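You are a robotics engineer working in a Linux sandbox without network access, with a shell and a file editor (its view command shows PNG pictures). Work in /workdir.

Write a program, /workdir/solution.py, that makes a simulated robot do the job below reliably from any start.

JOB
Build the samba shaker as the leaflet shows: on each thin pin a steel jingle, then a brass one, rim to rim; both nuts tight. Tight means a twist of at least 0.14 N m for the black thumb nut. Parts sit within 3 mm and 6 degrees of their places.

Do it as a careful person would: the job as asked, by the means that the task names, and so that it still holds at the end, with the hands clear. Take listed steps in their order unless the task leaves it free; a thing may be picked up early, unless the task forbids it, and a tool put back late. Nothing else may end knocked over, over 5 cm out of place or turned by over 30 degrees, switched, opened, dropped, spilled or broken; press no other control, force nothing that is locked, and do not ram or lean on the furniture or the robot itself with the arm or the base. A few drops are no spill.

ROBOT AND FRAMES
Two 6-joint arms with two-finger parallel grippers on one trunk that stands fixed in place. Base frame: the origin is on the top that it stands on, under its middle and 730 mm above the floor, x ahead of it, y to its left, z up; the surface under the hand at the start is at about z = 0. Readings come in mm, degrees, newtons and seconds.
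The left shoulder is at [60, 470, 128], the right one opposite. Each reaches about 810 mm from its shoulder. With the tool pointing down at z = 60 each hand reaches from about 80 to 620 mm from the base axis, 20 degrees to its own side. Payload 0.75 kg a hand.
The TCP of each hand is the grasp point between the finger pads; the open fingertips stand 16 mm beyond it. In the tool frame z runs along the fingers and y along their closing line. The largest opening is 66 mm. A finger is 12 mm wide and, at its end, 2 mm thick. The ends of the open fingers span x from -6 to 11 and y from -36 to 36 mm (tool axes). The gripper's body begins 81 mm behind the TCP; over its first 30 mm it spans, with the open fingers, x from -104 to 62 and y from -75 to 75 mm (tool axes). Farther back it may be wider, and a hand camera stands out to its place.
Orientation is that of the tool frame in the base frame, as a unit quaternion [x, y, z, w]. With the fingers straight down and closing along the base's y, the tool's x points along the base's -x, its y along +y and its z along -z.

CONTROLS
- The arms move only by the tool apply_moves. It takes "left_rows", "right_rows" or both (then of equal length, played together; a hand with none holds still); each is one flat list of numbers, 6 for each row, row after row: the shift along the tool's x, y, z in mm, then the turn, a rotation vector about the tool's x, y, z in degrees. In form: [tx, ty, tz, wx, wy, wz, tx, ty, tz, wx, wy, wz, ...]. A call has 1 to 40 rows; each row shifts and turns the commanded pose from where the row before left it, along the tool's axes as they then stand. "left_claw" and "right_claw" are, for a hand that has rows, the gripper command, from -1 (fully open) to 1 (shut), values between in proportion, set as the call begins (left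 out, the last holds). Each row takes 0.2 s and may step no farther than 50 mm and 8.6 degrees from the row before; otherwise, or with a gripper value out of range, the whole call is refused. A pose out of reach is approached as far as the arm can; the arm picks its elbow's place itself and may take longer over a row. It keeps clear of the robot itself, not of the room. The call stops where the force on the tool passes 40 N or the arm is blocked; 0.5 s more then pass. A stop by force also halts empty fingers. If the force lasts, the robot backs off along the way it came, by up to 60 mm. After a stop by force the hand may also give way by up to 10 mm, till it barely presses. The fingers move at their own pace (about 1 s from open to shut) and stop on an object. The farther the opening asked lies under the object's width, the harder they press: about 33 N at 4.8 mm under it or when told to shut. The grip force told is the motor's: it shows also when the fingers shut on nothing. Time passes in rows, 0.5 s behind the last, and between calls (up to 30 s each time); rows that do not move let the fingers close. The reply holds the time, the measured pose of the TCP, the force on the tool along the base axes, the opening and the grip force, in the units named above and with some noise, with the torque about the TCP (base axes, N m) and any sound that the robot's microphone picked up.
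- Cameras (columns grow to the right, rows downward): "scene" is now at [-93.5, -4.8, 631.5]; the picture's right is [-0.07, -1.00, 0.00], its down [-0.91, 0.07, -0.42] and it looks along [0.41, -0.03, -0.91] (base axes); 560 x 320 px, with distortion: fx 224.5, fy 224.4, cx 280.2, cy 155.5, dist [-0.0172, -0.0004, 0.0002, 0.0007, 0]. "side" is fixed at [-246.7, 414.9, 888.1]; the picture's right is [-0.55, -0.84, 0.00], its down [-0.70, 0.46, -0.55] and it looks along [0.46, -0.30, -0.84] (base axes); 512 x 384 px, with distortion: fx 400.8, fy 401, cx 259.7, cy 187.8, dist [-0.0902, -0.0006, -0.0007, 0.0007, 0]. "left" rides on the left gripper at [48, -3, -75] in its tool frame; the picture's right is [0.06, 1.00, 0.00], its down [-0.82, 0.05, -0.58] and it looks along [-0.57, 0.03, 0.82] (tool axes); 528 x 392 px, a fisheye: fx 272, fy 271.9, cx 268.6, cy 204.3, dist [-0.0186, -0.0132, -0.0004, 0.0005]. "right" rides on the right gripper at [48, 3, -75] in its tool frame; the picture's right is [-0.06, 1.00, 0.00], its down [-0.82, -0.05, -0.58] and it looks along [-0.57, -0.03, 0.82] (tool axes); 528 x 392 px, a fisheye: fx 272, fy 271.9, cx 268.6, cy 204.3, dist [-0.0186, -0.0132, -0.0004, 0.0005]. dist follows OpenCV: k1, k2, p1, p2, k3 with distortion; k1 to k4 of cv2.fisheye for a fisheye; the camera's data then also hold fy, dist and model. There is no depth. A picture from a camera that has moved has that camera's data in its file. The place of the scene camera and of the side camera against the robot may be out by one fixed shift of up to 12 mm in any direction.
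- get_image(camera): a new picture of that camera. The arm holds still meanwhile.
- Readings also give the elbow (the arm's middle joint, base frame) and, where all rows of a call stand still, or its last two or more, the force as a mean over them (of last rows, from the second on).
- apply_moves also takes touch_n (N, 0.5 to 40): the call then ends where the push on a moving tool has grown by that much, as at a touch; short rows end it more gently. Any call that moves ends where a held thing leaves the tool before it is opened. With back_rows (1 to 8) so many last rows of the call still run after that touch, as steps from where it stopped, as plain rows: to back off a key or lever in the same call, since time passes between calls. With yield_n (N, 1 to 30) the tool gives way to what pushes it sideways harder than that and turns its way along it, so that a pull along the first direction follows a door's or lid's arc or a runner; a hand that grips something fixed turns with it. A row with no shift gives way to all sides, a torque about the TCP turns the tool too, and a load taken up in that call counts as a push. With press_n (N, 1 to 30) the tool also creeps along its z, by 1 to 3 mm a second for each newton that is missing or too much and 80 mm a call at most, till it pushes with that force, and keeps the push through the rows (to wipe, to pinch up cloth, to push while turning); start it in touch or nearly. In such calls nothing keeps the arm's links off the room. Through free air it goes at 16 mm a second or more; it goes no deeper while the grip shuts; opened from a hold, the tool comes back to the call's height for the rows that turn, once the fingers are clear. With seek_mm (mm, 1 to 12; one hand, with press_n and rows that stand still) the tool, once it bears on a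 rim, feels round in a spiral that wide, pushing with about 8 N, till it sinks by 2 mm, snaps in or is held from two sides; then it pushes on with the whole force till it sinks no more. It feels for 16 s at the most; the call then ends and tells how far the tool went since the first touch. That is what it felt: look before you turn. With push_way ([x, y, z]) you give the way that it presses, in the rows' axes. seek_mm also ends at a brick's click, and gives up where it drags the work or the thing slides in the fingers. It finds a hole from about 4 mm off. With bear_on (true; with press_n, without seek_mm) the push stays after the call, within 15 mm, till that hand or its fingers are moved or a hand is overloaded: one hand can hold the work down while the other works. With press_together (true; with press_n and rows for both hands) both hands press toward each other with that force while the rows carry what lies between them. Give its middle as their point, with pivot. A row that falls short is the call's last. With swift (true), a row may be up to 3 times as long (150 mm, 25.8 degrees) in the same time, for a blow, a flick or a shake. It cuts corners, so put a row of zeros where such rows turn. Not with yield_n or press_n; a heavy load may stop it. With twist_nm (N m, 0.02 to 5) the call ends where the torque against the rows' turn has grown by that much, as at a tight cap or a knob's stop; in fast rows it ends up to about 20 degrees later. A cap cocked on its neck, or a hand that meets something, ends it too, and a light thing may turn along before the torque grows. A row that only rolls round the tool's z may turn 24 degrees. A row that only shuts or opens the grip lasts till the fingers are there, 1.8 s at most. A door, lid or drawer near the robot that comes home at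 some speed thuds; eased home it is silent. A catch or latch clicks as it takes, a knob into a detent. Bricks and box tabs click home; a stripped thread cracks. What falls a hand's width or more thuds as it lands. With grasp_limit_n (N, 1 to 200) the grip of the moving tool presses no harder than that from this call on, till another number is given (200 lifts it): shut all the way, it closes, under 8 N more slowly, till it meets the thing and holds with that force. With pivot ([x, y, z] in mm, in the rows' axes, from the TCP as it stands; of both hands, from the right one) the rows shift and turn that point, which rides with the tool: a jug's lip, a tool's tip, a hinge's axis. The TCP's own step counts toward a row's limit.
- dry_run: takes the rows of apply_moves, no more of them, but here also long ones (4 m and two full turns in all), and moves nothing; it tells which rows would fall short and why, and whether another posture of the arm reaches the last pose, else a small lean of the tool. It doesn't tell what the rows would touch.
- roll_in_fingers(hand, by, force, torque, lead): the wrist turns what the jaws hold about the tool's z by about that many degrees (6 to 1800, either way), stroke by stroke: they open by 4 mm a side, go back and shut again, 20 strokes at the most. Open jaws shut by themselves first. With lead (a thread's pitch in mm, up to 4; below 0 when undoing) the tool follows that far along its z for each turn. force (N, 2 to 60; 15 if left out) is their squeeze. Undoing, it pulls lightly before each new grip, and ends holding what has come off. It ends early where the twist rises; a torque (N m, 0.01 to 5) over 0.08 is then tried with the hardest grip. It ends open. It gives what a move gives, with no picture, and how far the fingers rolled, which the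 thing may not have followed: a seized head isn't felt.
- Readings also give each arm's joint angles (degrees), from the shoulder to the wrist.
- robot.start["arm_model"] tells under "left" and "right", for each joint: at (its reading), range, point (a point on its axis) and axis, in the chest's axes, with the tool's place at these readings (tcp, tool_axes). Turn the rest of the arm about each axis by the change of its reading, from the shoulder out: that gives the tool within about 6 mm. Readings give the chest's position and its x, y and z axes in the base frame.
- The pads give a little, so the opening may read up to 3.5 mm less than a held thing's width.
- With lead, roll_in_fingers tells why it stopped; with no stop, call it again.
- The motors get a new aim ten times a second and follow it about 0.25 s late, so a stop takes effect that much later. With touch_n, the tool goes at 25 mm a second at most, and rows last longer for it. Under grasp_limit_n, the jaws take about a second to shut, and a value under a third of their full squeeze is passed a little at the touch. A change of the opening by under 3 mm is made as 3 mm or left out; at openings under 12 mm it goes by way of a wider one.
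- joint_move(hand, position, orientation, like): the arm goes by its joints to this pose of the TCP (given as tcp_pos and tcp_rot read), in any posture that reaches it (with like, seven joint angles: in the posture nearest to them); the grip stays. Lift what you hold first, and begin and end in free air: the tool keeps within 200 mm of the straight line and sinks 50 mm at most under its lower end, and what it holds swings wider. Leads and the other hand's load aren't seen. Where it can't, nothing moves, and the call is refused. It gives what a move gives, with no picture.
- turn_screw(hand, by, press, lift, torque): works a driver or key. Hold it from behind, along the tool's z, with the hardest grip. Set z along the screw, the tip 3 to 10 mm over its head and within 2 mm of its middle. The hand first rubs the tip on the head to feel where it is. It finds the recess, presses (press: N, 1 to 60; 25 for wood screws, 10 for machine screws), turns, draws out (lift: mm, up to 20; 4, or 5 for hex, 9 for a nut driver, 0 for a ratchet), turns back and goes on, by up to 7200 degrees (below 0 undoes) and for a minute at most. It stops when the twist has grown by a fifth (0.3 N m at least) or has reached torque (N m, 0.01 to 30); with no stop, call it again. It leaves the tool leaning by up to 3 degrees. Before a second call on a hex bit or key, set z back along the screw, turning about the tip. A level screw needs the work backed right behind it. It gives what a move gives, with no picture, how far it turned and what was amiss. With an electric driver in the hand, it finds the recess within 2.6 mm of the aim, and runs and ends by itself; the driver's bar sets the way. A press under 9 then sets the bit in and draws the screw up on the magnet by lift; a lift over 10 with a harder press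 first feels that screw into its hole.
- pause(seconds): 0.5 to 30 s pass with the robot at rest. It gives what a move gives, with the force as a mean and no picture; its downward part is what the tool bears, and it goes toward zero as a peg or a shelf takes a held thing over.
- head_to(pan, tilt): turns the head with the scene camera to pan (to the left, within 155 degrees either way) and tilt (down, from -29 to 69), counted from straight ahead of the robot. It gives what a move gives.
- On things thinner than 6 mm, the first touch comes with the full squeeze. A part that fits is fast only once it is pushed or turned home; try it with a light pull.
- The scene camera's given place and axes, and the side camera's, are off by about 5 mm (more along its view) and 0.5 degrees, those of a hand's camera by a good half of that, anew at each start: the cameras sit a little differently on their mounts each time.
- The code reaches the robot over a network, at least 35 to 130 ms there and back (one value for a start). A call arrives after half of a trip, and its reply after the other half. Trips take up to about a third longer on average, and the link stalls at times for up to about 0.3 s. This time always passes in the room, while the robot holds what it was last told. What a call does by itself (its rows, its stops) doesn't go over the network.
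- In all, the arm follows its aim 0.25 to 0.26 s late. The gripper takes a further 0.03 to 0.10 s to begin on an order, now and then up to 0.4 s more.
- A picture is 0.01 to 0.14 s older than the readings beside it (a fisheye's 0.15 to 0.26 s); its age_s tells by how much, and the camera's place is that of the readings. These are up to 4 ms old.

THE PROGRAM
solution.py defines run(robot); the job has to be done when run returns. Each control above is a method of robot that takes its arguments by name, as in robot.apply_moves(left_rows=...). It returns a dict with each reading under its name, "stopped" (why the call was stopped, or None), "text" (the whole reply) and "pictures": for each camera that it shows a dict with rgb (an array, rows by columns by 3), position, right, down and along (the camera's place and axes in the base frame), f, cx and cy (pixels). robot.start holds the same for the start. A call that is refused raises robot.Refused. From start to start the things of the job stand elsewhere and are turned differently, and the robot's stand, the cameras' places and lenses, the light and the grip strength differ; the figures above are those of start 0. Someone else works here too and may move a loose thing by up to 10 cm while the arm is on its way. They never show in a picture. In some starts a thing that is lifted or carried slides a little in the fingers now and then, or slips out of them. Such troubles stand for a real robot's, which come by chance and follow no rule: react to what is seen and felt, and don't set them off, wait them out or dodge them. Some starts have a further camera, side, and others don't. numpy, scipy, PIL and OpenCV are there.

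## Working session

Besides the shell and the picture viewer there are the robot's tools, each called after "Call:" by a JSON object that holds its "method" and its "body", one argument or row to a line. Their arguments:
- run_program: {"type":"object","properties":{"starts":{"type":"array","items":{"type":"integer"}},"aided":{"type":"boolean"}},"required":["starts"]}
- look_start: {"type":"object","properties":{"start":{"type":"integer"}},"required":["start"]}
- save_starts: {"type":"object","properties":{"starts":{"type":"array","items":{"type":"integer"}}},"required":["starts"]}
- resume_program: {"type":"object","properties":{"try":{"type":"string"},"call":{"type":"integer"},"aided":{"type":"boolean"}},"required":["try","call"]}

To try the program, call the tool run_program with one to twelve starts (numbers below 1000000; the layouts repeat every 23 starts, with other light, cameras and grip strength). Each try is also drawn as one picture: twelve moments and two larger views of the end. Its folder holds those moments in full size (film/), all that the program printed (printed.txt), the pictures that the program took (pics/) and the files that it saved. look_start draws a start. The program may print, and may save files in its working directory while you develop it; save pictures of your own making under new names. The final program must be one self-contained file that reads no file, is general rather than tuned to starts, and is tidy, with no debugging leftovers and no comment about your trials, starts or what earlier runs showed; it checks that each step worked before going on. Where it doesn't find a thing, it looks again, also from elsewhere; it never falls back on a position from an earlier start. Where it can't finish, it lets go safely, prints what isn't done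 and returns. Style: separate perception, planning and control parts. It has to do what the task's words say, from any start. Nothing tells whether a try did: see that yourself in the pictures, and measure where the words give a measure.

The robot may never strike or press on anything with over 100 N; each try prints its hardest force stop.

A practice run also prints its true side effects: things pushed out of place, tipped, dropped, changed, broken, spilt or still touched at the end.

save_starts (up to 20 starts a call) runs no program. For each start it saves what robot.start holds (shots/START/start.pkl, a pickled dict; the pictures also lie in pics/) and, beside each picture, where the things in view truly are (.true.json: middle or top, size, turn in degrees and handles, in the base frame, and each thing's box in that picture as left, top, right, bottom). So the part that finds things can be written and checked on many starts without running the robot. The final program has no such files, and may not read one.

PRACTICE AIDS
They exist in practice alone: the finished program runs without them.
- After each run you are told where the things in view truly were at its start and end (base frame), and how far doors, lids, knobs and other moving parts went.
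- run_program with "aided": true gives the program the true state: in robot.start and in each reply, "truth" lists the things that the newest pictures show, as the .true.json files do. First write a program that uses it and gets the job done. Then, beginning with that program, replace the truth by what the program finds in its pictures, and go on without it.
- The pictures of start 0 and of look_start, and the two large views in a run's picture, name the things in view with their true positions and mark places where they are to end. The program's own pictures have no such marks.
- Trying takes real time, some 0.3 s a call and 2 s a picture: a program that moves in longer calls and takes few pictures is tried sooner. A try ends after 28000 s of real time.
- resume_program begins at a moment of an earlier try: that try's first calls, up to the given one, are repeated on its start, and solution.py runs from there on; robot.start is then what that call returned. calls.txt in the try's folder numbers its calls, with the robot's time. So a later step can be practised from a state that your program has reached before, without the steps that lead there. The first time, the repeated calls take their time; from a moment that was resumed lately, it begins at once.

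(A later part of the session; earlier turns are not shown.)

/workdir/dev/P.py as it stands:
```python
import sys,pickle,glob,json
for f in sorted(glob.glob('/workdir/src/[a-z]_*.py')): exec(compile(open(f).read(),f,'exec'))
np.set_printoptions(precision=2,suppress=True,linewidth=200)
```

```bash
cd /workdir && cat src/e_plan.py dev/hooks.py dev/ed.py dev/build.sh; ls; ls tries 2>/dev/null | tail
```

```text
# ======================================================================================
# PLANNING: grasps, clearances and routes
# ======================================================================================

TOOL_DOWN = np.diag([-1.0, 1.0, -1.0])
REACH = 586.0
CLEAR_HEIGHT = 84.0
TILTS = np.radians([0, 7, 13, 19, 25])


class Grip:
    """Where a kind of part is gripped: at which height, by which point of the tool, and how wide."""

    def __init__(self, height, tool_point, width, opening):
        self.height, self.tool_point = height, np.array(tool_point, float)
        self.width, self.opening = width, opening


GRIPS = {STEEL: Grip(4.5, (3.5, 0, 10.5), 46, 60), BRASS: Grip(2.5, (3.5, 0, 11.5), 46, 60),
         SPACER: Grip(21, (3.5, 0, 9), 16, 34), RAIL: Grip(5, (4, 0, 12.5), 36, 54),
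         NUT: Grip(14.5, (0, 0, 10), 22, 40), FRAME: Grip(10, (4, 0, 10), 28, 48)}


def tool_pose(point, heading, tilt=0.0, tool_point=(0, 0, 0)):
    """The tool over a point, its camera looking along heading and its fingers leaning that way."""
    rotation = turn(UP * heading) @ turn((0, -tilt, 0)) @ TOOL_DOWN
    return pose(point - rotation @ tool_point, rotation)


def heading_of(tool):
    return float(np.arctan2(tool[1, 1], tool[0, 1]) - np.pi / 2)


def grasp_pose(kind, where, heading, tilt):
    """The tool's pose for gripping a part, with the fingertips just off the table at the lowest."""
    grip = GRIPS[kind]
    tool = tool_pose(where[:3, 3] + UP * grip.height, heading, tilt, grip.tool_point)
    lowest = place(tool, [(-1, 0, FINGERTIP), (9, 0, FINGERTIP)])[:, 2].min()
    return shifted(tool, UP * max(0, 1.2 - lowest))


def hand_points(opening):
    """Points on the surface of the fingers, the gripper's body and the wrist, in the tool frame."""
    points = []
    for back in (0, 4, 9, 15, 22, 30, 38, 47, 57, 68, 80):
        for x in np.linspace(-1 - 0.35 * back, 9 + 0.19 * back, 3 + back // 20):
            for y in opening / 2 + np.linspace(0, 2 + 0.45 * back, 2 + back // 20):
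                points += [(x, y, FINGERTIP - back), (x, -y, FINGERTIP - back)]
    for z in (-81, -111):
        points += [(x, y, z) for x in np.linspace(-45, 45, 4) for y in np.linspace(-75, 75, 7)]
        points += [(x, y, z) for x in (-104, -75, 64) for y in (-30, 0, 30)]
    points += [(68, y, -68) for y in (-22, 0, 22)]
    return np.vstack([points, lathe((50, -150), (45, -210))[::6]])


class Room:
    """What stands in the hands' way, as convex bodies."""

    NORMALS = unit(np.vstack([lathe((1, 0))[::3], lathe((1, 0.51), (1, -0.3))[::6], [UP]]))
    ROBOT = [lathe((48, 0), (45, 55)), np.vstack([lathe((28, 0)), lathe((28, 560)) - (170, 0, 0)])] + [
        lathe(*profile) + (60, y, 0) for y in (-470, 470) for profile in (((112, 0), (112, 15)), ((62, 0), (62, 150)))]

    def __init__(self, things):
        bodies = [(np.eye(4), vertices) for vertices in self.ROBOT]
        for thing in things:
            where = thing.pose
            bodies += [(where, shape.vertices) for shape in thing.kind.shapes + thing.kind.extras]
        self.bodies = [(inverse(where), (vertices @ self.NORMALS.T).max(0)) for where, vertices in bodies]

    def clearance(self, points):
        """The least distance of each set of points (the last but one axis) from everything."""
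        least = np.full(points.shape[:-2], 99.0)
        flat = points.reshape(-1, 3)
        middle = flat.mean(0)
        radius = np.linalg.norm(flat - middle, axis=1).max()
        for local, extents in self.bodies:
            if (place(local, middle) @ self.NORMALS.T - extents).max() < radius + 30:
                least = np.minimum(least, (place(local, points) @ self.NORMALS.T - extents).max(-1).min(-1))
        return least


def within_reach(chain, tool):
    span = place(tool, (0, 0, -chain.WRIST)) - chain.shoulder
    return np.linalg.norm(span) < REACH and np.hypot(*span[:2]) > 105


def outward(chain, point):
    """The heading from an arm's shoulder to a point."""
    return float(np.arctan2(*(point - chain.shoulder)[1::-1]))


def carry_pose(tool, kind=None, hold=None):
    """The pose straight over a tool pose at which the fingers and their load clear everything."""
    lowest = place(tool, (4, 0, FINGERTIP + 3))[2]
    if kind is not None:
        lowest = min(lowest, (tool @ hold)[2, 3])
    return shifted(tool, UP * max(0, CLEAR_HEIGHT - lowest))


def best_grasp(chain, room, kind, where, tilt, opening):
    """The cost and heading of the best way to hold a part at a place; the cost may be infinite."""
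    natural = outward(chain, where[:3, 3])
    headings = yaw_of(where) + np.array([0, np.pi]) if kind.period else natural + np.radians(np.arange(-135, 136, 15))
    options = []
    for heading in headings:
        tool = grasp_pose(kind, where, heading, tilt)
        roll = abs(wrapped(heading - natural))
        if roll < 2.6 and within_reach(chain, carry_pose(tool, kind, inverse(tool) @ where)):
            options.append((roll, heading, tool))
    if not options:
        return np.inf, natural
    points = hand_points(opening)
    clearances = room.clearance(np.array([place(tool, points) for _, _, tool in options]))
    costs = [roll + 0.15 * max(0, 9 - gap) ** 2 + (np.inf if gap < -3 else 0)
             for (roll, _, _), gap in zip(options, clearances)]
    return min(costs), options[int(np.argmin(costs))][1]


def plan_lookout(chain, room, tool, frame):
    """The tool rolled about its axis so that the frame's bar runs across the camera's picture."""
    def cost(option):
        heading = heading_of(option)
        roll = abs(wrapped(heading - outward(chain, tool[:3, 3])))
        gap = room.clearance(place(option, hand_points(46)))
        return (3 * abs(np.cos(heading - yaw_of(frame))) + 0.5 * np.linalg.norm(step_between(tool, option))
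                + 0.15 * max(0, 12 - gap) ** 2 + 10 * (roll > 2.6))

    return min((tool @ flat_pose(0, 0, angle) for angle in np.radians(np.arange(-120, 121, 10))), key=cost)


def plan_sweep(chain, room, where):
    """The headings between which the hand can roll round a nut, clockwise from the first."""
    headings = outward(chain, where[:3, 3]) + np.radians(np.arange(150, -151, -10))
    gaps = room.clearance(np.array([place(grasp_pose(NUT, where, h, 0), hand_points(36)) for h in headings]))
    runs = [list(run) for free, run in itertools.groupby(range(len(gaps)), lambda i: gaps[i] > min(4, gaps.max() - 1))
            if free]
    widest = max(runs, key=len)
    return headings[widest[0]], headings[widest[-1]]


class Transfer:
    """One arm's way of taking a part from one place to another."""

    def __init__(self, cost=np.inf, arm=None, tilt=0.0, take=0.0, give=0.0, target=None):
        self.cost, self.arm, self.tilt, self.target = cost, arm, tilt, target
        self.take_heading, self.give_heading = take, give


def held_pose(transfer, where):
    """The tool's pose that brings the held part upright to a place."""
    hold, tool = transfer.arm.hold, tool_pose(np.zeros(3), transfer.give_heading, transfer.tilt)
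    axis = np.cross((tool @ hold)[:3, 2], UP)
    rotation = turn(unit(axis) * np.arcsin(np.linalg.norm(axis))) @ tool[:3, :3]
    if transfer.arm.load.kind.period:
        rotation = turn(UP * wrapped(yaw_of(where) - yaw_of(rotation @ hold[:3, :3]), np.pi)) @ rotation
    return pose(where[:3, 3] - rotation @ hold[:3, 3], rotation)


def plan_transfer(arms, room, kind, source, target):
    best, grip = Transfer(), GRIPS[kind]
    for arm, tilt in itertools.product(arms, TILTS):
        strain = sum(np.linalg.norm(p[:3, 3] - arm.chain.shoulder) for p in (source, target)) / 400
        base = strain + (tilt / 0.22) ** 2
        if base < best.cost:
            giving, give = best_grasp(arm.chain, room, kind, target, tilt, grip.width + 8)
            taking, take = best_grasp(arm.chain, room, kind, source, tilt, grip.opening) if giving < np.inf else (0, 0)
            if base + taking + giving < best.cost:
                best = Transfer(base + taking + giving, arm, tilt, take, give, target)
    return best


def plan_relay(arms, room, kind, source, target):
    """The first of two transfers that take a part to its place by way of a spot on the table."""
    spots = np.mgrid[70:470:20, -160:161:20, 0:1].reshape(3, -1).T.astype(float)
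    gaps = room.clearance(spots[:, None] + lathe((kind.width / 2, 1), (kind.width / 2, kind.height))[::4])
    spans = np.max([np.linalg.norm(spots - arm.chain.shoulder * (1, 1, 0), axis=1) for arm in arms], 0)
    ranks = np.maximum(spans, 520) + 4 * np.maximum(0, 35 - gaps) + np.where(gaps < 12, np.inf, 0)
    best = Transfer()
    for index in np.argsort(ranks)[:6]:
        spot = flat_pose(*spots[index, :2], yaw_of(source))
        first = plan_transfer(arms, room, kind, source, spot)
        first.cost += plan_transfer(arms, room, kind, spot, target).cost + 0.1 * max(0, 30 - gaps[index])
        if first.cost < best.cost:
            best = first
    return best


def plan_route(chain, room, start, goal, points):
    """Postures from start to a goal pose, drawn in and raised as far as the room asks for."""
    end = chain.posture(goal)
    first = chain.true_tool(start)
    count = int(max(np.linalg.norm(goal[:3, 3] - first[:3, 3]) / 30, abs(end - start).max() / 0.1,
                    abs(end - start)[[0, 5]].sum() / 0.11, abs(end - start)[0] * 550 / 34)) + 1
    shares = np.arange(1, count + 1) / count
    guesses = [start + share * (end - start) for share in shares]
    best = None
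    for pull, lift in ((0, 0), (0, 40), (50, 30), (110, 60)):
        tools = []
        for share, joints in zip(shares, guesses):
            tool, bulge = chain.true_tool(joints), min(1, 3 * share, 3 - 3 * share)
            tool[2, 3] = first[2, 3] + share * (goal[2, 3] - first[2, 3]) + lift * bulge
            inward = (chain.shoulder - tool[:3, 3]) * (1, 1, 0)
            tools.append(shifted(tool, unit(inward) * bulge * np.clip(np.linalg.norm(inward) - 200, 0, pull)))
        gaps = [room.clearance(place(tool, points)) for tool in tools]
        score = min(min(gaps), 12) - 20 * (lift > 0 and not all(within_reach(chain, t) for t in tools[:-1]))
        if best is None or score > best[0] + 1:
            best = score, tools
        if score >= min(12, gaps[-1] - 1):
            break
    return [chain.solve(tool, joints, chain.true_tool) for tool, joints in zip(best[1], guesses)]


# ---- development hooks
import pickle, time, sys, traceback, os
np.set_printoptions(precision=1, suppress=True, linewidth=220)
class Rec:
    def __init__(s, robot): s.r=robot; s.start=robot.start; s.Refused=robot.Refused; s.n=0; s.t=0; s.log=[]
    def __getattr__(s, name):
        if name.startswith('__') or name=='r': raise AttributeError(name)
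        def f(**kw):
            s.n+=1
            r=getattr(s.r,name)(**kw); s.t=r.get('t',s.t)
            if r.get('stopped') and 'torque grew' not in r['stopped']: say('   STOPPED',name,r['stopped'][:200])
            if 'sound' in r['text'].lower() or 'heard' in r['text'].lower(): say('   SOUND',[l for l in r['text'].split('\n') if 'sound' in l.lower() or 'heard' in l.lower()])
            if name in('roll_in_fingers',) or 'seek_mm' in kw: say('   TEXT',[l for l in r['text'].split('\n') if not l.startswith(('left_','right_','chest','head pan','t:'))])
            s.log.append((s.n,name,kw,{k:v for k,v in r.items() if k not in('pictures',)})); return r
        return f
REC=None
LOG=open('log.txt','w')
def say(*a):
    print('[%d]'%(REC.n if REC else 0),*a,file=LOG,flush=True)
    if str(a[0]).startswith(('END','   STOP','   SOUND','!')): print('[%d]'%(REC.n if REC else 0),*a)
def wrap(cls,name,after=None,before=None):
    f0=getattr(cls,name)
    def f(self,*a,**k):
        c=before(self,*a,**k) if before else None
        r=f0(self,*a,**k)
        if after: after(self,r,c,*a,**k)
        return r
    setattr(cls,name,f)
def overlay(view,world,scale=2,extra=()):
    p=view.aim(); im=cv2.resize(np.ascontiguousarray(p.rgb[...,::-1]).astype(np.uint8),None,fx=scale,fy=scale,interpolation=cv2.INTER_CUBIC)
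    items=[(s,t.pose) for t in world.things if t.kind is not LEAFLET for s in t.kind.shapes+t.kind.extras]+[(s,w()) for s,w in view.riders[2:]]+list(extra)
    for s,w in items:
        pts,_=s.edges(w,p.camera,0.02,True)
        for x,y in (p.pixels(pts)+.5)*scale-.5:
            if abs(x)<4000 and abs(y)<4000: cv2.circle(im,(int(x*16),int(y*16)),10,(255,0,255),-1,cv2.LINE_AA,4)
    return im
VIEWS=[]; NOTE=[]
def m_before(self,view,thing,*a): self.last_fit=None; return thing.pose.copy()
def m_after(self,r,p0,view,thing,*a):
    f=self.last_fit
    if r is not None and f is not None and view.joints is not None: NOTE.append('%s%s %.2f %s'%(thing.kind.name[:3],'' if r else '!!!',f.support,(f.pose[:3,3]-p0[:3,3]) if thing.kind is not BOARD else ''))
    if not thing.kind.period and thing.parent is not self.frame and view.joints is not None: say('   measure',NOTE[-1] if r is not None and NOTE else 'unseen'); NOTE.clear()
wrap(World,'measure',m_after,m_before)
def l_after(self,view,c,arm):
    h=''
    if arm.load is not None: f,g=arm.eye.last_hold; h='hold %.2f/%.2f %s tilt %s'%(f.support,g.support,arm.hold[:3,3],np.degrees(np.arcsin(arm.hold[:2,2])))
    say('   look',arm.side,'z %.0f'%arm.tool[2,3],h,' | '.join(NOTE)); NOTE.clear()
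    cv2.imwrite('v%04d.jpg'%REC.n,overlay(view,self.world,1.5),[1,88])
    VIEWS.append(dict(n=REC.n,side=arm.side,camera=view.camera(),mount=arm.eye.mount(),opening=arm.opening,load=arm.load and arm.load.kind.name,hold=arm.hold,things=[(t.kind.name,t.pose) for t in self.world.things]))
wrap(Bench,'look',l_after,lambda *a:NOTE.clear())
def s_after(self,r,n0,goal,point=(0,0,0),*a,**k): say('   settle',r,REC.n-n0,place(self.tool,point)-place(goal,point),'rot',np.degrees(turn_vector(self.tool[:3,:3]@goal[:3,:3].T)))
wrap(Arm,'settle',s_after,lambda *a,**k:REC.n)
def li_after(self,r,c,goal,*a,**k):
    if k.get('free') is False: say('   push',self.tool[:3,3]-goal[:3,3],'F',self.force)
wrap(Arm,'line',li_after)
wrap(Arm,'creep',lambda self,r,c,goal,point,*a,**k:say('   creep',place(self.tool,point)-place(goal,point),'rot',np.degrees(turn_vector(self.tool[:3,:3]@goal[:3,:3].T)),'F',self.force))
wrap(Arm,'set_opening',lambda self,r,c,o,**k:say('   opening',o,'->',self.opening))
wrap(Job,'plan',lambda self,r,c,seat,*a:say('PLAN t=%.0f'%REC.t,seat,'cost %.1f'%r[0].cost,r[0].arm and r[0].arm.side,'tilt %.0f'%np.degrees(r[0].tilt),'from',r[1].pose[:3,3],'head %.0f %.0f'%tuple(np.degrees([r[0].take_heading,r[0].give_heading])),'to',r[0].target is not None and r[0].target[:3,3]))
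wrap(Arm,'roll',lambda self,r,c,a,*b,**k:say('   roll %.0f'%np.degrees(a),r,'at %.0f'%np.degrees(self.joints[5]),'M',self.twist,'F',self.force))
wrap(NutDriver,'snug',lambda self,r,c,f:say('! snug %.2f friction %.2f level %.1f'%(r,f,self.nut.level)))
def o_after(self,view,c):
    cv2.imwrite('v%04d.jpg'%REC.n,overlay(view,self.world,2),[1,88]); say('   overview missing',[t.kind.name for t in self.world.everything if not t.known and not t.held])
wrap(Bench,'overview',o_after)
def print(*a,**k):
    import builtins
    if 'file' not in k and not str(a[0]).startswith('['): say('!',*a)
    else: builtins.print(*a,**k)
wrap(World,'inspect',lambda self,r,c,view,part:say('   inspect %.2f'%self.last_fit.support,None if r is None else r*[1,1,1,57.3,57.3,57.3]))
import types
_m=types.ModuleType('sol'); sys.modules['sol']=_m
for _k,_v in list(globals().items()):
    if isinstance(_v,type) and _v.__module__==Job.__module__ or isinstance(_v,type) and _v.__module__=='sol': setattr(_m,_k,_v)
for _v in list(vars(_m).values()):
    if isinstance(_v,type): _v.__module__='sol'
KINDS={k:v for k,v in globals().items() if isinstance(v,Kind)}
class Pk(pickle.Pickler):
    def persistent_id(s,o):
        if isinstance(o,Kind): return [k for k,v in KINDS.items() if v is o][0]
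        if isinstance(o,Rec): return 'robot'
        if isinstance(o,(Fit,View)): return 'none'
class Un(pickle.Unpickler):
    def persistent_load(s,k): return REC if k=='robot' else None if k=='none' else KINDS[k]
def checkpoint(job):
    for a in job.bench.arms: a.reply=None
    with open('ck%d.pkl'%REC.n,'wb') as f: Pk(f).dump((job,REC.n))
wrap(Job,'fill',None,lambda self,seat:checkpoint(self))
def run(robot):
    global REC
    REC=Rec(robot); t0=time.time()
    try:
        if robot.start['t']>0.5:
            job,REC.n=Un(open(open('/workdir/dev/resume.txt').read().strip(),'rb')).load()
            for a in job.bench.arms: a.reply=robot.start
            experiment(job) if 'experiment' in globals() else job.assemble()
        else:
            job=Job(REC); job.build()
        checkpoint(job)
    except Exception: traceback.print_exc(file=sys.stdout,limit=-3)
    say('END robot t %.0f real %.0f cpu %.0f'%(REC.t,time.time()-t0,time.process_time()))
    pickle.dump(dict(views=VIEWS,log=REC.log,start=robot.start),open('log.pkl','wb'))
def sub(f,a,b,n=1):
    f=f if '/' in f else [g for g in __import__('glob').glob('/workdir/src/'+f+'_*.py')][0]
    s=open(f).read(); assert s.count(a)>=1,(f,a); assert n==0 or s.count(a)==1,(f,a,s.count(a)); open(f,'w').write(s.replace(a,b))
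def between(f,a,b,new):
    f=f if '/' in f else [g for g in __import__('glob').glob('/workdir/src/'+f+'_*.py')][0]
    s=open(f).read(); i=s.index(a); j=s.index(b,i) if b else len(s); open(f,'w').write(s[:i]+new+s[j:])
#!/bin/bash
cd /workdir; cat src/[a-z]_*.py > solution.py; for f in "$@"; do cat dev/$f.py >> solution.py; done; python3 -m py_compile solution.py && wc -l solution.py
__pycache__
dev
pics
runs
shots
solution.py
src
src_bak1
start0
view
```

```bash
cd /workdir && ls runs | tail -8 && cat dev/ins.py dev/tr.py dev/jdata.py; ls runs/$(ls runs | tail -1) | head -20
```

```text
013_start0
014_start0
015_start0
016_start0
017_start0
018_start1
018_start2
018_start3
"""ins.py runs: every insertion"""
import sys,re,numpy as np
def vec(s): return np.array([float(x) for x in s.split()])
for run in sys.argv[1:]:
    plan=None; last=None; hold=None
    for l in open(run+'/log.txt'):
        if 'PLAN' in l:
            m=re.search(r't=\d+ (\w+) .*?at (\S+) mm.* cost \S+ (\w+) tilt (\d+).* head (\S+) (\S+) to \[(.*)\]',l); plan=m.groups() if m else None
        if 'settle' in l: last=re.search(r'settle (\w+) (\d+) \[(.*?)\]',l).groups()
        if 'hold' in l: hold=l.split('hold')[1].split(']')[0]+']'
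        if 'creep' in l and plan:
            m=re.search(r'\[(\d+)\] +creep \[(.*?)\].* F \[(.*?)\]',l); c=vec(m[2]); to=vec(plan[6]); sh=np.array([60,470 if plan[2]=='left' else -470])
            u=to[:2]-sh; r=np.linalg.norm(u); u/=r; rt=lambda v:'%4.1f %4.1f %4.1f'%(v[:2]@u,u[0]*v[1]-u[1]*v[0],v[2])
            print(run[5:],m[1].rjust(4),plan[0][:5].ljust(5),plan[1].rjust(4),plan[2][0],'t%2s'%plan[3],'r%d'%r,'n%s'%last[1],'settle',rt(vec(last[2])),'creep',rt(c),'F%4.1f'%vec(m[3])[2],'MISS' if c[2]>3 else '',hold if c[2]>3 else '')
"""tr.py run a b word: truth of things over calls"""
import sys,pickle
L=pickle.load(open(sys.argv[1]+'/log.pkl','rb'))
for n,name,kw,r in L['log']:
    if name=='get_image' and int(sys.argv[2])<=n<=int(sys.argv[3]):
        t=r['truth']; t=t['things'] if isinstance(t,dict) else t
        print(n,kw['camera'],' | '.join('%s %s y%d t%d'%(x['name'].split()[-2][:3]+x['name'].split()[-1][:3],[int(v) for v in x['centre']],x['yaw'],x['tilt']) for x in t if any(w in x['name'] for w in sys.argv[4:])))
exec(open('dev/P.py').read())
def jdata(run,h):
    L=pickle.load(open(run+'/log.pkl','rb'))
    st=L['start'] if 'arm_model' in L['start'] else pickle.load(open('shots/0/start.pkl','rb'))
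    C=Chain(Estimate(),st,h); T=None; out=[]; prev=None
    for n,nm,kw,r in L['log']:
        if h+'_tcp_pos' not in r: continue
        mine=h+'_rows' in kw or kw.get('hand')==h
        q=C.solve(pose(r[h+'_tcp_pos'],Rotation.from_quat(r[h+'_tcp_rot']).as_matrix()),np.radians(r[h+'_joint angles'])[Chain.JOINTS])
        if nm=='joint_move' and mine: T=pose(kw['position'],Rotation.from_quat(kw['orientation']).as_matrix()); prev=None
        if mine and ('press_n' in kw or r.get('stopped')): T=None
        if T is None: continue
        rows=np.array(kw.get(h+'_rows',[])).reshape(-1,6)*np.r_[1,1,1,[np.pi/180]*3]
        T0=T
        for w in rows: T0=T; T=stepped(T,w)
        c=C.solve(T,q); c1=C.solve(T0,c)
        if prev is not None: out.append(dict(n=n,nm=nm,rows=len(rows),dc=np.degrees(c-prev[0]),last=np.degrees(c-c1),dq=np.degrees(q-prev[1]),e=np.degrees(c-q),q=q,load=C._load(q),z=T[2,3],F=r[h+'_contact_force']))
        prev=(c,q)
    return out
if __name__=='__main__':
  for run in sys.argv[1:]:
    for h in ('left','right'):
        D=jdata(run,h); s=''
        for j in range(5):
            d=[x for x in D if x['rows'] and abs(x['dq'][j])>0.4 and x['dq'][j]*x['last'][j]>0 and abs(x['last'][j])>0.2]
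            if len(d)<8: continue
            sg=np.array([np.sign(x['dq'][j]) for x in d]); e=np.array([x['e'][j] for x in d]); ld=np.array([x['load'] for x in d])
            A=np.c_[np.ones(len(d)),sg,ld[:,j] if j in(1,2) else 0*sg, sg*(abs(ld[:,j])-abs(ld[:,j]).mean()) if j in(1,2) else 0*sg]; k=np.linalg.lstsq(A,e,rcond=None)[0]
            s+=' | j%d n%d c%.2f P%.2f'%(j,len(d),k[0],k[1])+(' g%.2f Pg%.2f'%tuple(k[2:]) if j in(1,2) else '')+' sd%.2f'%(e-A@k).std()
        print(run[5:],h[0],s)
calls.txt
ck103.pkl
ck142.pkl
ck172.pkl
ck203.pkl
ck232.pkl
ck33.pkl
ck68.pkl
film
film.png
log.pkl
log.txt
pics
printed.txt
solution.py
v0008.jpg
v0011.jpg
v0014.jpg
v0017.jpg
v0020.jpg
```

```bash
cd /workdir && python3 dev/ins.py runs/018_start1 runs/018_start2 runs/018_start3; python3 dev/jdata.py runs/018_start1 runs/018_start2 runs/018_start3; sed -n 1,80p runs/018_start3/log.txt | cut -c1-200
```

```text
018_start1   56 steel  -95 l t25 r644 n2 settle -0.2  0.4 -1.0 creep  0.0  0.1  0.1 F 2.3  
018_start1   96 steel  -40 l t13 r594 n6 settle -0.2 -0.0  0.7 creep -0.3  0.6  4.3 F-0.6 MISS  0.59/0.58 [ 4.9 -0.1 14.8]
018_start2   57 steel  -95 l t25 r630 n1 settle -0.5  0.1  0.9 creep  0.6  0.5  1.0 F 1.5  
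018_start2   84 steel  -40 l t 7 r579 n2 settle -0.6  0.2 -1.5 creep  2.0 -0.9  8.4 F 5.2 MISS  0.50/0.45 [ 3.5  0.2 15.2]
018_start2  112 steel  +40 l t 0 r505 n1 settle -0.1  0.4  0.4 creep -0.9  0.6 -1.8 F 1.2  
018_start2  139 steel  +95 l t 0 r453 n1 settle -0.2  0.3 -0.2 creep -2.3  0.2 -1.7 F 0.4  
018_start2  169 brass  -95 r t 0 r358 n1 settle -0.4  0.1 -0.0 creep  0.4 -0.7  0.3 F 1.7  
018_start2  199 brass  -40 r t 0 r407 n2 settle  0.1  0.2 -1.5 creep -0.9 -0.5  0.6 F 0.9  
018_start2  228 brass  +40 r t 0 r483 n3 settle -0.1 -0.3 -0.3 creep -0.0 -0.2  2.4 F 0.9  
018_start2  256 brass  +95 r t 0 r536 n1 settle -0.2  0.3  0.1 creep -0.3 -0.5 -0.6 F 2.0  
018_start2  318 space   +0 l t 0 r542 n2 settle -0.1  0.3  0.5 creep -1.4  0.1 -3.0 F 0.4  
018_start2  352 space -135 r t 0 r322 n2 settle  0.2  0.5 -0.8 creep -0.1  0.4 -0.2 F 1.9  
018_start2  379 space +135 r t 7 r577 n2 settle -0.2 -0.3  0.4 creep  0.9  0.7  5.5 F 0.3 MISS  1.00/1.00 [ 6.1 -0.1 31. ]
018_start2  419 rail    +0 r t 0 r450 n2 settle  0.3 -0.1 -1.2 creep  0.9  0.4  8.2 F10.3 MISS  0.89/0.89 [ 4.1  0.1 16.1]
018_start2  449 thumb -135 r t 0 r329 n2 settle  0.4 -0.0  0.6 creep -0.4  0.3  0.5 F 1.8  
018_start2  575 thumb +135 l t 0 r407 n1 settle  0.1 -0.4 -0.2 creep -1.5  0.3 -0.5 F 3.9  
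018_start3   61 steel  -95 l t13 r596 n6 settle  0.2  0.3  1.1 creep  0.1 -0.5  2.7 F-0.4  
018_start3   98 steel  -40 l t 7 r557 n8 settle -0.9  0.4  0.5 creep -0.6 -0.3  0.3 F 1.3  
018_start3  136 steel  +40 l t 0 r484 n4 settle -0.2  0.2 -1.9 creep  2.1 -0.5  7.1 F 1.9 MISS  0.47/0.55 [ 3.9  0.  15.8]
018_start3  167 steel  +95 l t 0 r437 n4 settle -0.2  0.3 -1.3 creep  0.8 -0.2  2.6 F 2.4  
018_start3  198 brass  -95 r t 0 r419 n5 settle -0.4 -0.3  1.4 creep  1.6 -0.1  2.2 F 2.3  
018_start3  226 brass  -40 r t 0 r470 n3 settle -0.0 -0.2 -2.0 creep  1.8  0.6  5.3 F 1.3 MISS  0.92/0.92 [ 3.8 -0.  12.7]
018_start3  268 brass  +40 r t 0 r546 n4 settle -0.4  0.4 -0.9 creep  3.4 -0.3 10.1 F 5.2 MISS  0.90/0.90 [ 5.3 -0.1 12.9]
018_start3  287 brass  +40 r t 0 r546 n6 settle -0.4  0.3 -0.9 creep  1.8  0.8  7.0 F 0.5 MISS  0.05/0.24 [ 5.3 -0.1 12.9]
018_start3  306 brass  +40 r t 0 r546 n3 settle -0.6 -0.0 -0.3 creep  2.2 -0.7  4.9 F 2.1 MISS  0.03/0.17 [ 5.3 -0.1 12.9]
018_start3  327 brass  +40 r t 0 r546 n8 settle  2.6  1.4  2.2 creep -1.0 -0.7  6.6 F 3.2 MISS  0.00/0.00 [ 5.3 -0.1 12.9]
018_start3  343 brass  +40 r t 0 r546 n1 settle  0.0  0.2 -0.3 creep -0.1 -0.1  6.5 F 9.0 MISS  0.00/0.03 [ 5.3 -0.1 12.9]
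018_start3  358 brass  +40 r t 0 r546 n3 settle  0.1  0.2 -1.7 creep  0.3 -1.2  5.8 F 1.9 MISS  0.00/0.02 [ 5.3 -0.1 12.9]
018_start1 l  | j0 n25 c-0.17 P0.16 sd0.22 | j1 n50 c0.33 P0.74 g-1.53 Pg0.53 sd0.17 | j2 n51 c-0.71 P0.59 g0.23 Pg2.87 sd0.25 | j4 n48 c-0.09 P0.20 sd0.26
018_start1 r 
018_start2 l  | j0 n37 c11.04 P-10.46 sd32.12 | j1 n91 c5.56 P-0.52 g-5.42 Pg10.05 sd13.02 | j2 n80 c-71.11 P6.17 g119.52 Pg-159.79 sd14.15 | j3 n10 c-1.39 P-0.88 sd1.91 | j4 n94 c-0.08 P1.85 sd6.97
018_start2 r  | j0 n50 c-0.05 P0.38 sd0.19 | j1 n130 c0.27 P0.54 g-1.46 Pg0.69 sd0.15 | j2 n110 c0.27 P0.46 g-1.43 Pg1.05 sd0.20 | j3 n11 c0.04 P0.29 sd0.12 | j4 n131 c-0.05 P0.21 sd0.24
018_start3 l  | j0 n13 c-0.03 P0.18 sd0.16 | j1 n44 c0.47 P0.68 g-1.74 Pg0.68 sd0.14 | j2 n37 c-0.19 P0.62 g-0.46 Pg3.21 sd0.24 | j4 n52 c-0.07 P0.19 sd0.23
018_start3 r  | j0 n16 c-0.08 P0.20 sd0.18 | j1 n53 c0.07 P0.70 g-1.14 Pg0.83 sd0.18 | j2 n51 c2.88 P0.43 g-6.20 Pg2.17 sd0.27 | j4 n63 c-0.02 P0.10 sd0.27
[8]    overview missing []
[11]    look left z 194  peg 0.95  | peg 0.96  | rai 0.90 [-6.1 -2.4 -5.4] | fra 0.93 [ 2.5 -0.4  0.4]
[14]    look left z 151  peg 1.00  | peg 1.00  | fra 0.97 [ 0.3 -0.6  0.6]
[17]    look left z 130  rai!!! 0.80 [1.9 1.3 0.7] | fra 0.72 [-1.4  0.3 -0.5]
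[20]    look left z 118  peg 1.00  | peg 1.00  | rai 0.78 [4.4 1.5 0.9] | fra 1.00 [-0.7  0.1 -1.3]
[24]    look right z 196  peg 0.84  | peg 0.84  | rai 0.64 [-3.8 -9.3 -1.3] | fra 0.92 [ 0.6  1.2 -1.4]
[27]    look right z 150  peg 0.97  | rai!!! 0.68 [ 2.2  0.6 -0.9] | fra 0.69 [-0.2  1.  -1.4]
[30]    look right z 131  peg 0.95  | fra 0.89 [-1.4 -0.4 -1.3]
[33]    look right z 116  peg 0.98  | peg 0.86  | fra 0.99 [-0.6 -0.1 -1. ]
[33] PLAN t=71 steel jingle at -95 mm along the frame cost 3.8 left tilt 13 from [349.9 315.5  24. ] head -28 -85 to [261.6 -91.8  12. ]
[37]    look left z 101  peg 0.86  | fra 0.70 [-1.   0.4  1.3]
[37]    measure ste 0.83 [-0.2  0.3  0.7]
[40]    look left z 60  peg 0.99  | fra!!! 0.32 [-0.9  1.7 -1.4]
[40]    measure ste 0.76 [-0.2  0.2  0.8]
[41]    settle True 0 [-0.   0.1 -0. ] rot [-0.1 -0.  -0.3]
[42]    settle True 0 [0.2 0.1 0.2] rot [ 0.  -0.1 -0.3]
[43]    opening 0 -> 44.3
[46]    look left z 104 hold 0.68/0.62 [ 3.9  0.1 14.9] tilt [-13.6  -0.2] peg 0.81  | fra 0.69 [-1.1  0.3  1. ]
[49]    look left z 92 hold 0.85/0.86 [ 3.8 -0.1 14.7] tilt [-13.4   0.8] peg 0.97  | fra 1.00 [ 0.6 -0.2  1.6]
[54]    look left z 78 hold 0.67/0.69 [ 3.8  0.2 14.4] tilt [-13.2   0.3] peg 0.78  | rai!!! 0.79 [2.  0.9 1.8] | fra 0.99 [ 0.1 -0.3  0.1]
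[60]    settle True 6 [ 0.4 -0.1  1.1] rot [-0.  -0.3 -0.4]
[61]    creep [-0.4 -0.3  2.7] rot [0.6 0.3 0.5] F [-3.6  8.8 -0.4]
[62]    push [ 2.1 -3.1  7.5] F [ 0.6 -0.9  3. ]
[63]    TEXT ["left joints allow a turn about the tool's z of: [150.0, -190.0]", 'the left tool went since the first touch: [2.3, -3.6, -3.3]']
[64]    opening 54 -> 53.9
[68]    look left z 87  peg 0.83  | rai!!! 0.74 [1.3 1.5 1.4] | fra 0.83 [ 3.2 -8.6  0.1]
[68]    inspect 0.81 [-0.9 -1.1 -1.1  1.8  3.   0. ]
[68] PLAN t=135 steel jingle at -40 mm along the frame cost 3.0 left tilt 7 from [338.1 235.7  24. ] head -40 -83 to [265.6 -47.7  12. ]
[72]    look left z 105  peg 0.97  | fra 0.68 [0.  0.2 0.1]
[72]    measure ste 0.71 [-0.3  0.2 -0.4]
[75]    look left z 60  peg 0.93  | fra 0.69 [ 0.4 -0.1  0.2]
[75]    measure ste 0.85 [ 0.5  0.  -0.4]
[76]    settle True 0 [ 0.4 -0.1  0. ] rot [-0.  -0.2 -0.3]
[77]    settle True 0 [ 0.  -0.5  0.6] rot [-0.1  0.2  0. ]
[78]    opening 0 -> 45.3
[81]    look left z 103 hold 0.77/0.77 [ 4.2  0.1 15.5] tilt [-7.3 -0.3] peg 0.97  | fra 0.70 [-0.4  0.1  0.3]
[84]    look left z 97 hold 0.80/0.82 [ 4.1  0.1 15.5] tilt [-7.3 -0.1] peg 1.00  | fra 0.98 [0.5 0.3 0.3]
[89]    look left z 78 hold 0.64/0.73 [ 3.4 -0.3 15.6] tilt [-8.1 -1.5] peg 0.90  | rai!!! 0.73 [1.1 1.3 1.4] | fra 0.92 [-0.8 -0.3 -0.1]
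[97]    settle False 8 [0.  1.  0.5] rot [ 1.4 -1.  -0.1]
[98]    creep [-0.5  0.5  0.3] rot [ 2.1 -0.7  0.3] F [0.1 2.5 1.3]
[99]    push [ 0.7 -2.   4.1] F [ 0.  -1.9  2.2]
[100]    opening 54 -> 54.2
[103]    look left z 101  peg 0.96  | rai!!! 0.70 [0.9 1.7 0.9] | fra 0.89 [ 0.1 -1.1 -0.2]
[103]    inspect 0.86 [-1.3 -0.9 -1.9  0.4  4.3  0. ]
[103] PLAN t=174 steel jingle at +40 mm along the frame cost 2.8 left tilt 0 from [425.8 303.   24. ] head -25 -80 to [265.8  31.9  12. ]
[106]    look left z 109  peg 0.72 
[106]    measure ste 0.76 [-0.2  0.5 -0.5]
[109]    look left z 61  peg 0.83 
[109]    measure ste 0.72 [ 0.3 -0.5  0.8]
[113]    settle True 3 [-0.5  0.2 -0.3] rot [ 0.  -0.2  0.1]
[120]    settle True 6 [-0.3  0.7  0.1] rot [-0.1  0.2 -0. ]
[121]    opening 0 -> 43.7
[124]    look left z 104 hold 0.65/0.68 [ 4.   0.  15.5] tilt [ 0.1 -0.1] peg 0.78 
[127]    look left z 101 hold 0.72/0.79 [ 3.9  0.  15.8] tilt [-0.1 -0.1] peg 0.76  | fra 0.99 [0.7 0.5 0.6]
[131]    look left z 79 hold 0.47/0.55 [ 3.9  0.  15.8] tilt [-0.1 -0.1] peg 0.93  | rai 0.83 [1.1 0.7 1.3] | fra 0.97 [-0.7 -0.2 -0.4]
[135]    settle True 4 [ 0.1  0.3 -1.9] rot [0.3 0.2 0.1]
[136]    creep [ 0.4 -2.1  7.1] rot [ 0.  -0.2 -0.1] F [0.4 0.5 1.9]
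[137]    TEXT ["left joints allow a turn about the tool's z of: [150.0, -190.0]", 'the left tool went since the first touch: [-1.4, 1.6, -0.5]']
[138]    opening 54 -> 53.9
[142]    look left z 94  peg 0.98  | rai!!! 0.74 [0.7 1.  1. ] | fra 0.90 [ 0.5 -2.4 -0.4]
[142]    inspect 0.84 [-0.3  0.8 -2.5  3.1  5.4 -0. ]
[142] PLAN t=234 steel jingle at +95 mm along the frame cost 2.8 left tilt 0 from [414.  225.1  24. ] head -35 -92 to [266.5  84.7  12. ]
[146]    look left z 100  peg 0.78  | fra 0.75 [ 2.8 -0.7 -1.7]
[146]    measure ste 0.73 [ 0.6  0.4 -0.2]
[149]    look left z 62  peg 0.72 
[149]    measure ste 0.78 [ 0.3 -0.3  0. ]
[150]    settle True 0 [ 0.3 -0.3  0.2] rot [-0.3  0.2  0.6]
[151]    settle True 0 [0.4 0.5 0.6] rot [ 0.1 -0.2 -0.4]
[152]    opening 0 -> 45.0
[155]    look left z 100 hold 0.62/0.56 [ 3.1  0.1 15.4] tilt [-0.1  0.4] peg 0.84  | fra 0.72 [ 0.9 -0.1 -0.4]
[158]    look left z 104 hold 0.58/0.60 [ 3.1  0.1 15.4] tilt [-0.1  0.4] peg 1.00  | rai 0.89 [-0.5  7.1 -0.2] | fra 0.69 [-0.8  1.1 -0.3]
[162]    look left z 79 hold 0.56/0.59 [ 3.1  0.1 15.4] tilt [-0.1  0.4] peg 0.95  | rai!!! 0.65 [-0.9  0.8  0.2] | fra 0.94 [-0.6  0.3 -0. ]
[166]    settle True 4 [ 0.2  0.3 -1.3] rot [ 0.6  0.1 -0.1]
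[167]    creep [ 0.2 -0.8  2.6] rot [ 1.1  0.2 -0.2] F [-0.1 -0.1  2.4]
[168]    push [ 0.2 -2.4  3.5] F [ 0.1 -0.8  1.3]
[169]    opening 54 -> 54.2
[172]    look left z 104  peg 0.98  | rai!!! 0.55 [-0.1  0.6  0.1] | fra 0.85 [ 0.4 -2.  -0.1]
[172]    inspect 0.77 [-0.8  0.2  0.2 -1.1  2.3 -0. ]
[172] PLAN t=270 brass jingle at -95 mm along the frame cost 6.2 right tilt 0 from [ 330.2 -251.9   19. ] head 39 45 to [ 268.8 -106.4   19. ]
[176]    look right z 101  peg 0.93  | rai 0.87 [ 2.8  0.6 -1.7] | fra 0.66 [-0.7  0.5  0. ]
```

```bash
cd /workdir && cat dev/m.py | head -30; grep -n "look" runs/018_start3/log.txt | awk -F'[][]' '{print $2}' | tr '\n' ' '; sed -n '/^\[232\] PLAN/,/^\[290\]/p' runs/018_start3/log.txt | cut -c1-180
```

```text
#!/usr/bin/env python3
"""montage: m.py out scale cols files..."""
import sys, cv2, numpy as np, os
out,scale,cols=sys.argv[1],float(sys.argv[2]),int(sys.argv[3])
ims=[]
for f in sys.argv[4:]:
    crop=None; rot=False
    if f.endswith('@'): rot=True; f=f[:-1]
    if ':' in f: f,c=f.split(':'); crop=[int(v) for v in c.split(',')]
    im=cv2.imread(f)
    if crop: im=im[crop[1]:crop[3],crop[0]:crop[2]]
    if rot: im=im[::-1,::-1]
    im=cv2.resize(im,None,fx=scale,fy=scale,interpolation=cv2.INTER_CUBIC)
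    cv2.putText(im,os.path.basename(f)[:-4],(4,14),0,0.5,(255,0,255),1)
    ims.append(im)
h=max(i.shape[0] for i in ims); w=max(i.shape[1] for i in ims)
rows=(len(ims)+cols-1)//cols
M=np.zeros((rows*h,cols*w,3),np.uint8)
for k,i in enumerate(ims): M[k//cols*h:k//cols*h+i.shape[0],k%cols*w:k%cols*w+i.shape[1]]=i
cv2.imwrite('view/'+out+'.png',M)
11 14 17 20 24 27 30 33 37 40 46 49 54 68 72 75 81 84 89 103 106 109 124 127 131 142 146 149 155 158 162 172 176 179 185 188 192 203 206 209 215 218 222 232 236 239 256 259 263 275 280 297 302 313 318 336 341 349 354 365 369 372 [232] PLAN t=360 brass jingle at +40 mm along the frame cost 6.9 right tilt 0 from [ 406.7 -250.1   19. ] head 32 52 to [270.3  34.2  19. ]
[236]    look right z 100  peg 0.86  | fra!!! 0.36 [ 0.8  0.7 -0.1]
[236]    measure bra 0.74 [1.3 1.4 0. ]
[239]    look right z 56  peg 0.93  | fra 0.56 [-0.1 -0.4  0.1]
[239]    measure bra 0.72 [-0.9 -0.5  0.8]
[243]    settle True 3 [-0.2  0.  -1.7] rot [0.2 0.2 0.3]
[252]    settle False 8 [1.2 0.  0.1] rot [ 0.1 -0.3 -0.7]
[253]    opening 0 -> 45.3
[256]    look right z 104 hold 0.84/0.86 [ 4.9  0.1 13.5] tilt [0.6 0.4] peg 0.89  | fra!!! 0.40 [0.4 1.  0.2]
[259]    look right z 98 hold 0.94/0.96 [ 5.3  0.  13. ] tilt [1.1 0.5] fra 0.95 [-0.8  0.   0.1]
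[263]    look right z 65 hold 0.90/0.90 [ 5.3 -0.1 12.9] tilt [1.4 0.5] peg 0.88  | rai 0.87 [-0.7 -0.2  0.5] | fra 1.00 [-0.1  0.2 -0.1]
[267]    settle True 4 [-0.5 -0.2 -0.9] rot [-0.2 -0.1  0.3]
[268]    creep [ 1.6  3.  10.1] rot [ 0.7 -0.4 -0.1] F [-0.9 -1.6  5.2]
[269]    STOPPED apply_moves stopped in row 2 (right hand): it sank and bears again, or is held from two sides; the commanded pose is now the measured one
[269]    TEXT ["right joints allow a turn about the tool's z of: [150.0, -190.0]", 'the right tool went since the first touch: [0.7, 3.6, -5.5]', 'stopped in row 2 (right hand): it
[270]    STOPPED apply_moves stopped in row 2 (right hand): it sank and bears again, or is held from two sides; the commanded pose is now the measured one
[270]    TEXT ["right joints allow a turn about the tool's z of: [150.0, -190.0]", 'the right tool went since the first touch: [-0.9, -1.5, -5.8]', 'stopped in row 2 (right hand): 
[275]    look right z 83 hold 0.03/0.26 [ 5.3 -0.1 12.9] tilt [1.4 0.5] fra 0.90 [-1.3 -4.4  0.1]
[280]    look right z 74 hold 0.05/0.24 [ 5.3 -0.1 12.9] tilt [1.4 0.5] peg 0.89  | rai 0.85 [-0.2 -0.3  0.1] | fra 0.98 [0.1 0.2 0. ]
[286]    settle True 6 [-0.4 -0.3 -0.9] rot [-0.4 -0.  -0.2]
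[287]    creep [-0.  2.  7.] rot [-0.2 -0.1  0.3] F [1.1 0.4 0.5]
[288]    STOPPED apply_moves stopped in row 2 (right hand): it sank and bears again, or is held from two sides; the commanded pose is now the measured one
[288]    TEXT ["right joints allow a turn about the tool's z of: [150.0, -190.0]", 'the right tool went since the first touch: [0.5, 0.0, -7.1]', 'stopped in row 2 (right hand): it
[289]    TEXT ["right joints allow a turn about the tool's z of: [150.0, -190.0]", 'the right tool went since the first touch: [-0.1, -2.7, -1.3]']
[289] ! Trying again: the brass jingle at +40 mm along the frame doesn't go on
[294]    overview missing []
[297]    look right z 89 hold 0.04/0.13 [ 5.3 -0.1 12.9] tilt [1.4 0.5] fra 0.98 [-0.5 -0.1  0.1]
[302]    look right z 69 hold 0.03/0.17 [ 5.3 -0.1 12.9] tilt [1.4 0.5] peg 0.90  | rai 0.83 [ 0.  -0.1 -0. ] | fra 0.97 [ 0.2  0.1 -0.1]
[305]    settle True 3 [-0.2 -0.6 -0.3] rot [-0.2  0.3  0.5]
[306]    creep [1.5 1.8 4.9] rot [-0.   0.3 -0.7] F [ 0.1 -1.4  2.1]
[307]    TEXT ["right joints allow a turn about the tool's z of: [150.0, -190.0]", 'the right tool went since the first touch: [3.0, -5.1, -5.6]']
[308]    TEXT ["right joints allow a turn about the tool's z of: [150.0, -190.0]", 'the right tool went since the first touch: [1.8, 2.6, -0.7]']
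[313]    look right z 84 hold 0.00/0.00 [ 5.3 -0.1 12.9] tilt [1.4 0.5] fra 0.87 [ 3.8 -3.7  0.1]
[318]    look right z 72 hold 0.00/0.00 [ 5.3 -0.1 12.9] tilt [1.4 0.5] peg 0.90  | rai 0.80 [-0.3  0.2  0.4] | fra 0.98 [ 0.4  0.1 -0. ]
[326]    settle False 8 [-0.3  2.9  2.2] rot [ 0.8 -0.6  0.7]
[327]    creep [ 0.3 -1.2  6.6] rot [-0.7  0.2 -0.3] F [-3.7 -5.9  3.2]
[328]    TEXT ["right joints allow a turn about the tool's z of: [150.0, -190.0]", 'the right tool went since the first touch: [1.6, -4.4, -0.2]']
[328] ! Trying again: the brass jingle at +40 mm along the frame doesn't go on
[333]    overview missing []
[336]    look right z 90 hold 0.00/0.00 [ 5.3 -0.1 12.9] tilt [1.4 0.5] fra 0.98 [-0.5  0.3  0.1]
[341]    look right z 72 hold 0.00/0.03 [ 5.3 -0.1 12.9] tilt [1.4 0.5] peg 0.91  | rai 0.84 [-0.1  0.   0.1] | fra 0.98 [0.1 0.3 0.1]
[342]    settle True 1 [-0.2  0.1 -0.3] rot [-0.3  0.4  0.3]
[343]    creep [ 0.1 -0.1  6.5] rot [-0.5  0.7 -0.1] F [-1.8 -3.   9. ]
[344]    TEXT ["right joints allow a turn about the tool's z of: [150.0, -190.0]", 'the right tool went since the first touch: [1.9, 2.4, -0.2]']
[349]    look right z 85 hold 0.00/0.00 [ 5.3 -0.1 12.9] tilt [1.4 0.5] fra 0.91 [ 2.5  3.3 -0. ]
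[354]    look right z 72 hold 0.00/0.02 [ 5.3 -0.1 12.9] tilt [1.4 0.5] peg 0.95  | rai 0.83 [ 0.2 -0.2 -0.1] | fra 0.98 [-0.1  0.1  0.1]
[357]    settle True 3 [-0.1  0.2 -1.7] rot [-0.5  0.1 -0.1]
[358]    creep [ 1.2 -0.2  5.8] rot [-0.8 -0.1  0.3] F [-1.3 -2.6  1.9]
[359]    TEXT ["right joints allow a turn about the tool's z of: [160.0, -190.0]", 'the right tool went since the first touch: [-0.1, -2.6, -3.3]']
[360]    TEXT ["right joints allow a turn about the tool's z of: [150.0, -190.0]", 'the right tool went since the first touch: [1.2, 0.2, -2.7]']
[361]    opening 54 -> 53.9
[365]    look right z 94  peg 0.91  | peg 0.94  | rai 0.78 [-0.3 -0.3  0.2] | fra 0.91 [-1.5 -5.1  0.2]
[365]    inspect 0.10 None
[369]    look right z 101  peg 0.81  | fra 0.95 [-0.7  0.1  0.3]
[369]    inspect 0.04 None
[372]    look right z 99  peg 0.93  | rai 0.67 [-0.4 -0.5  1.6] | fra 0.81 [ 0.8 -0.1 -0.1]
[372]    inspect 0.06 None
[372] END robot t 657 real 1069 cpu 30
```

```bash
cd /workdir && R=runs/018_start3; python3 dev/m.py m1 1 2 $R/v0259.jpg $R/v0263.jpg $R/v0127.jpg $R/v0131.jpg
```

```text
(no output)
```

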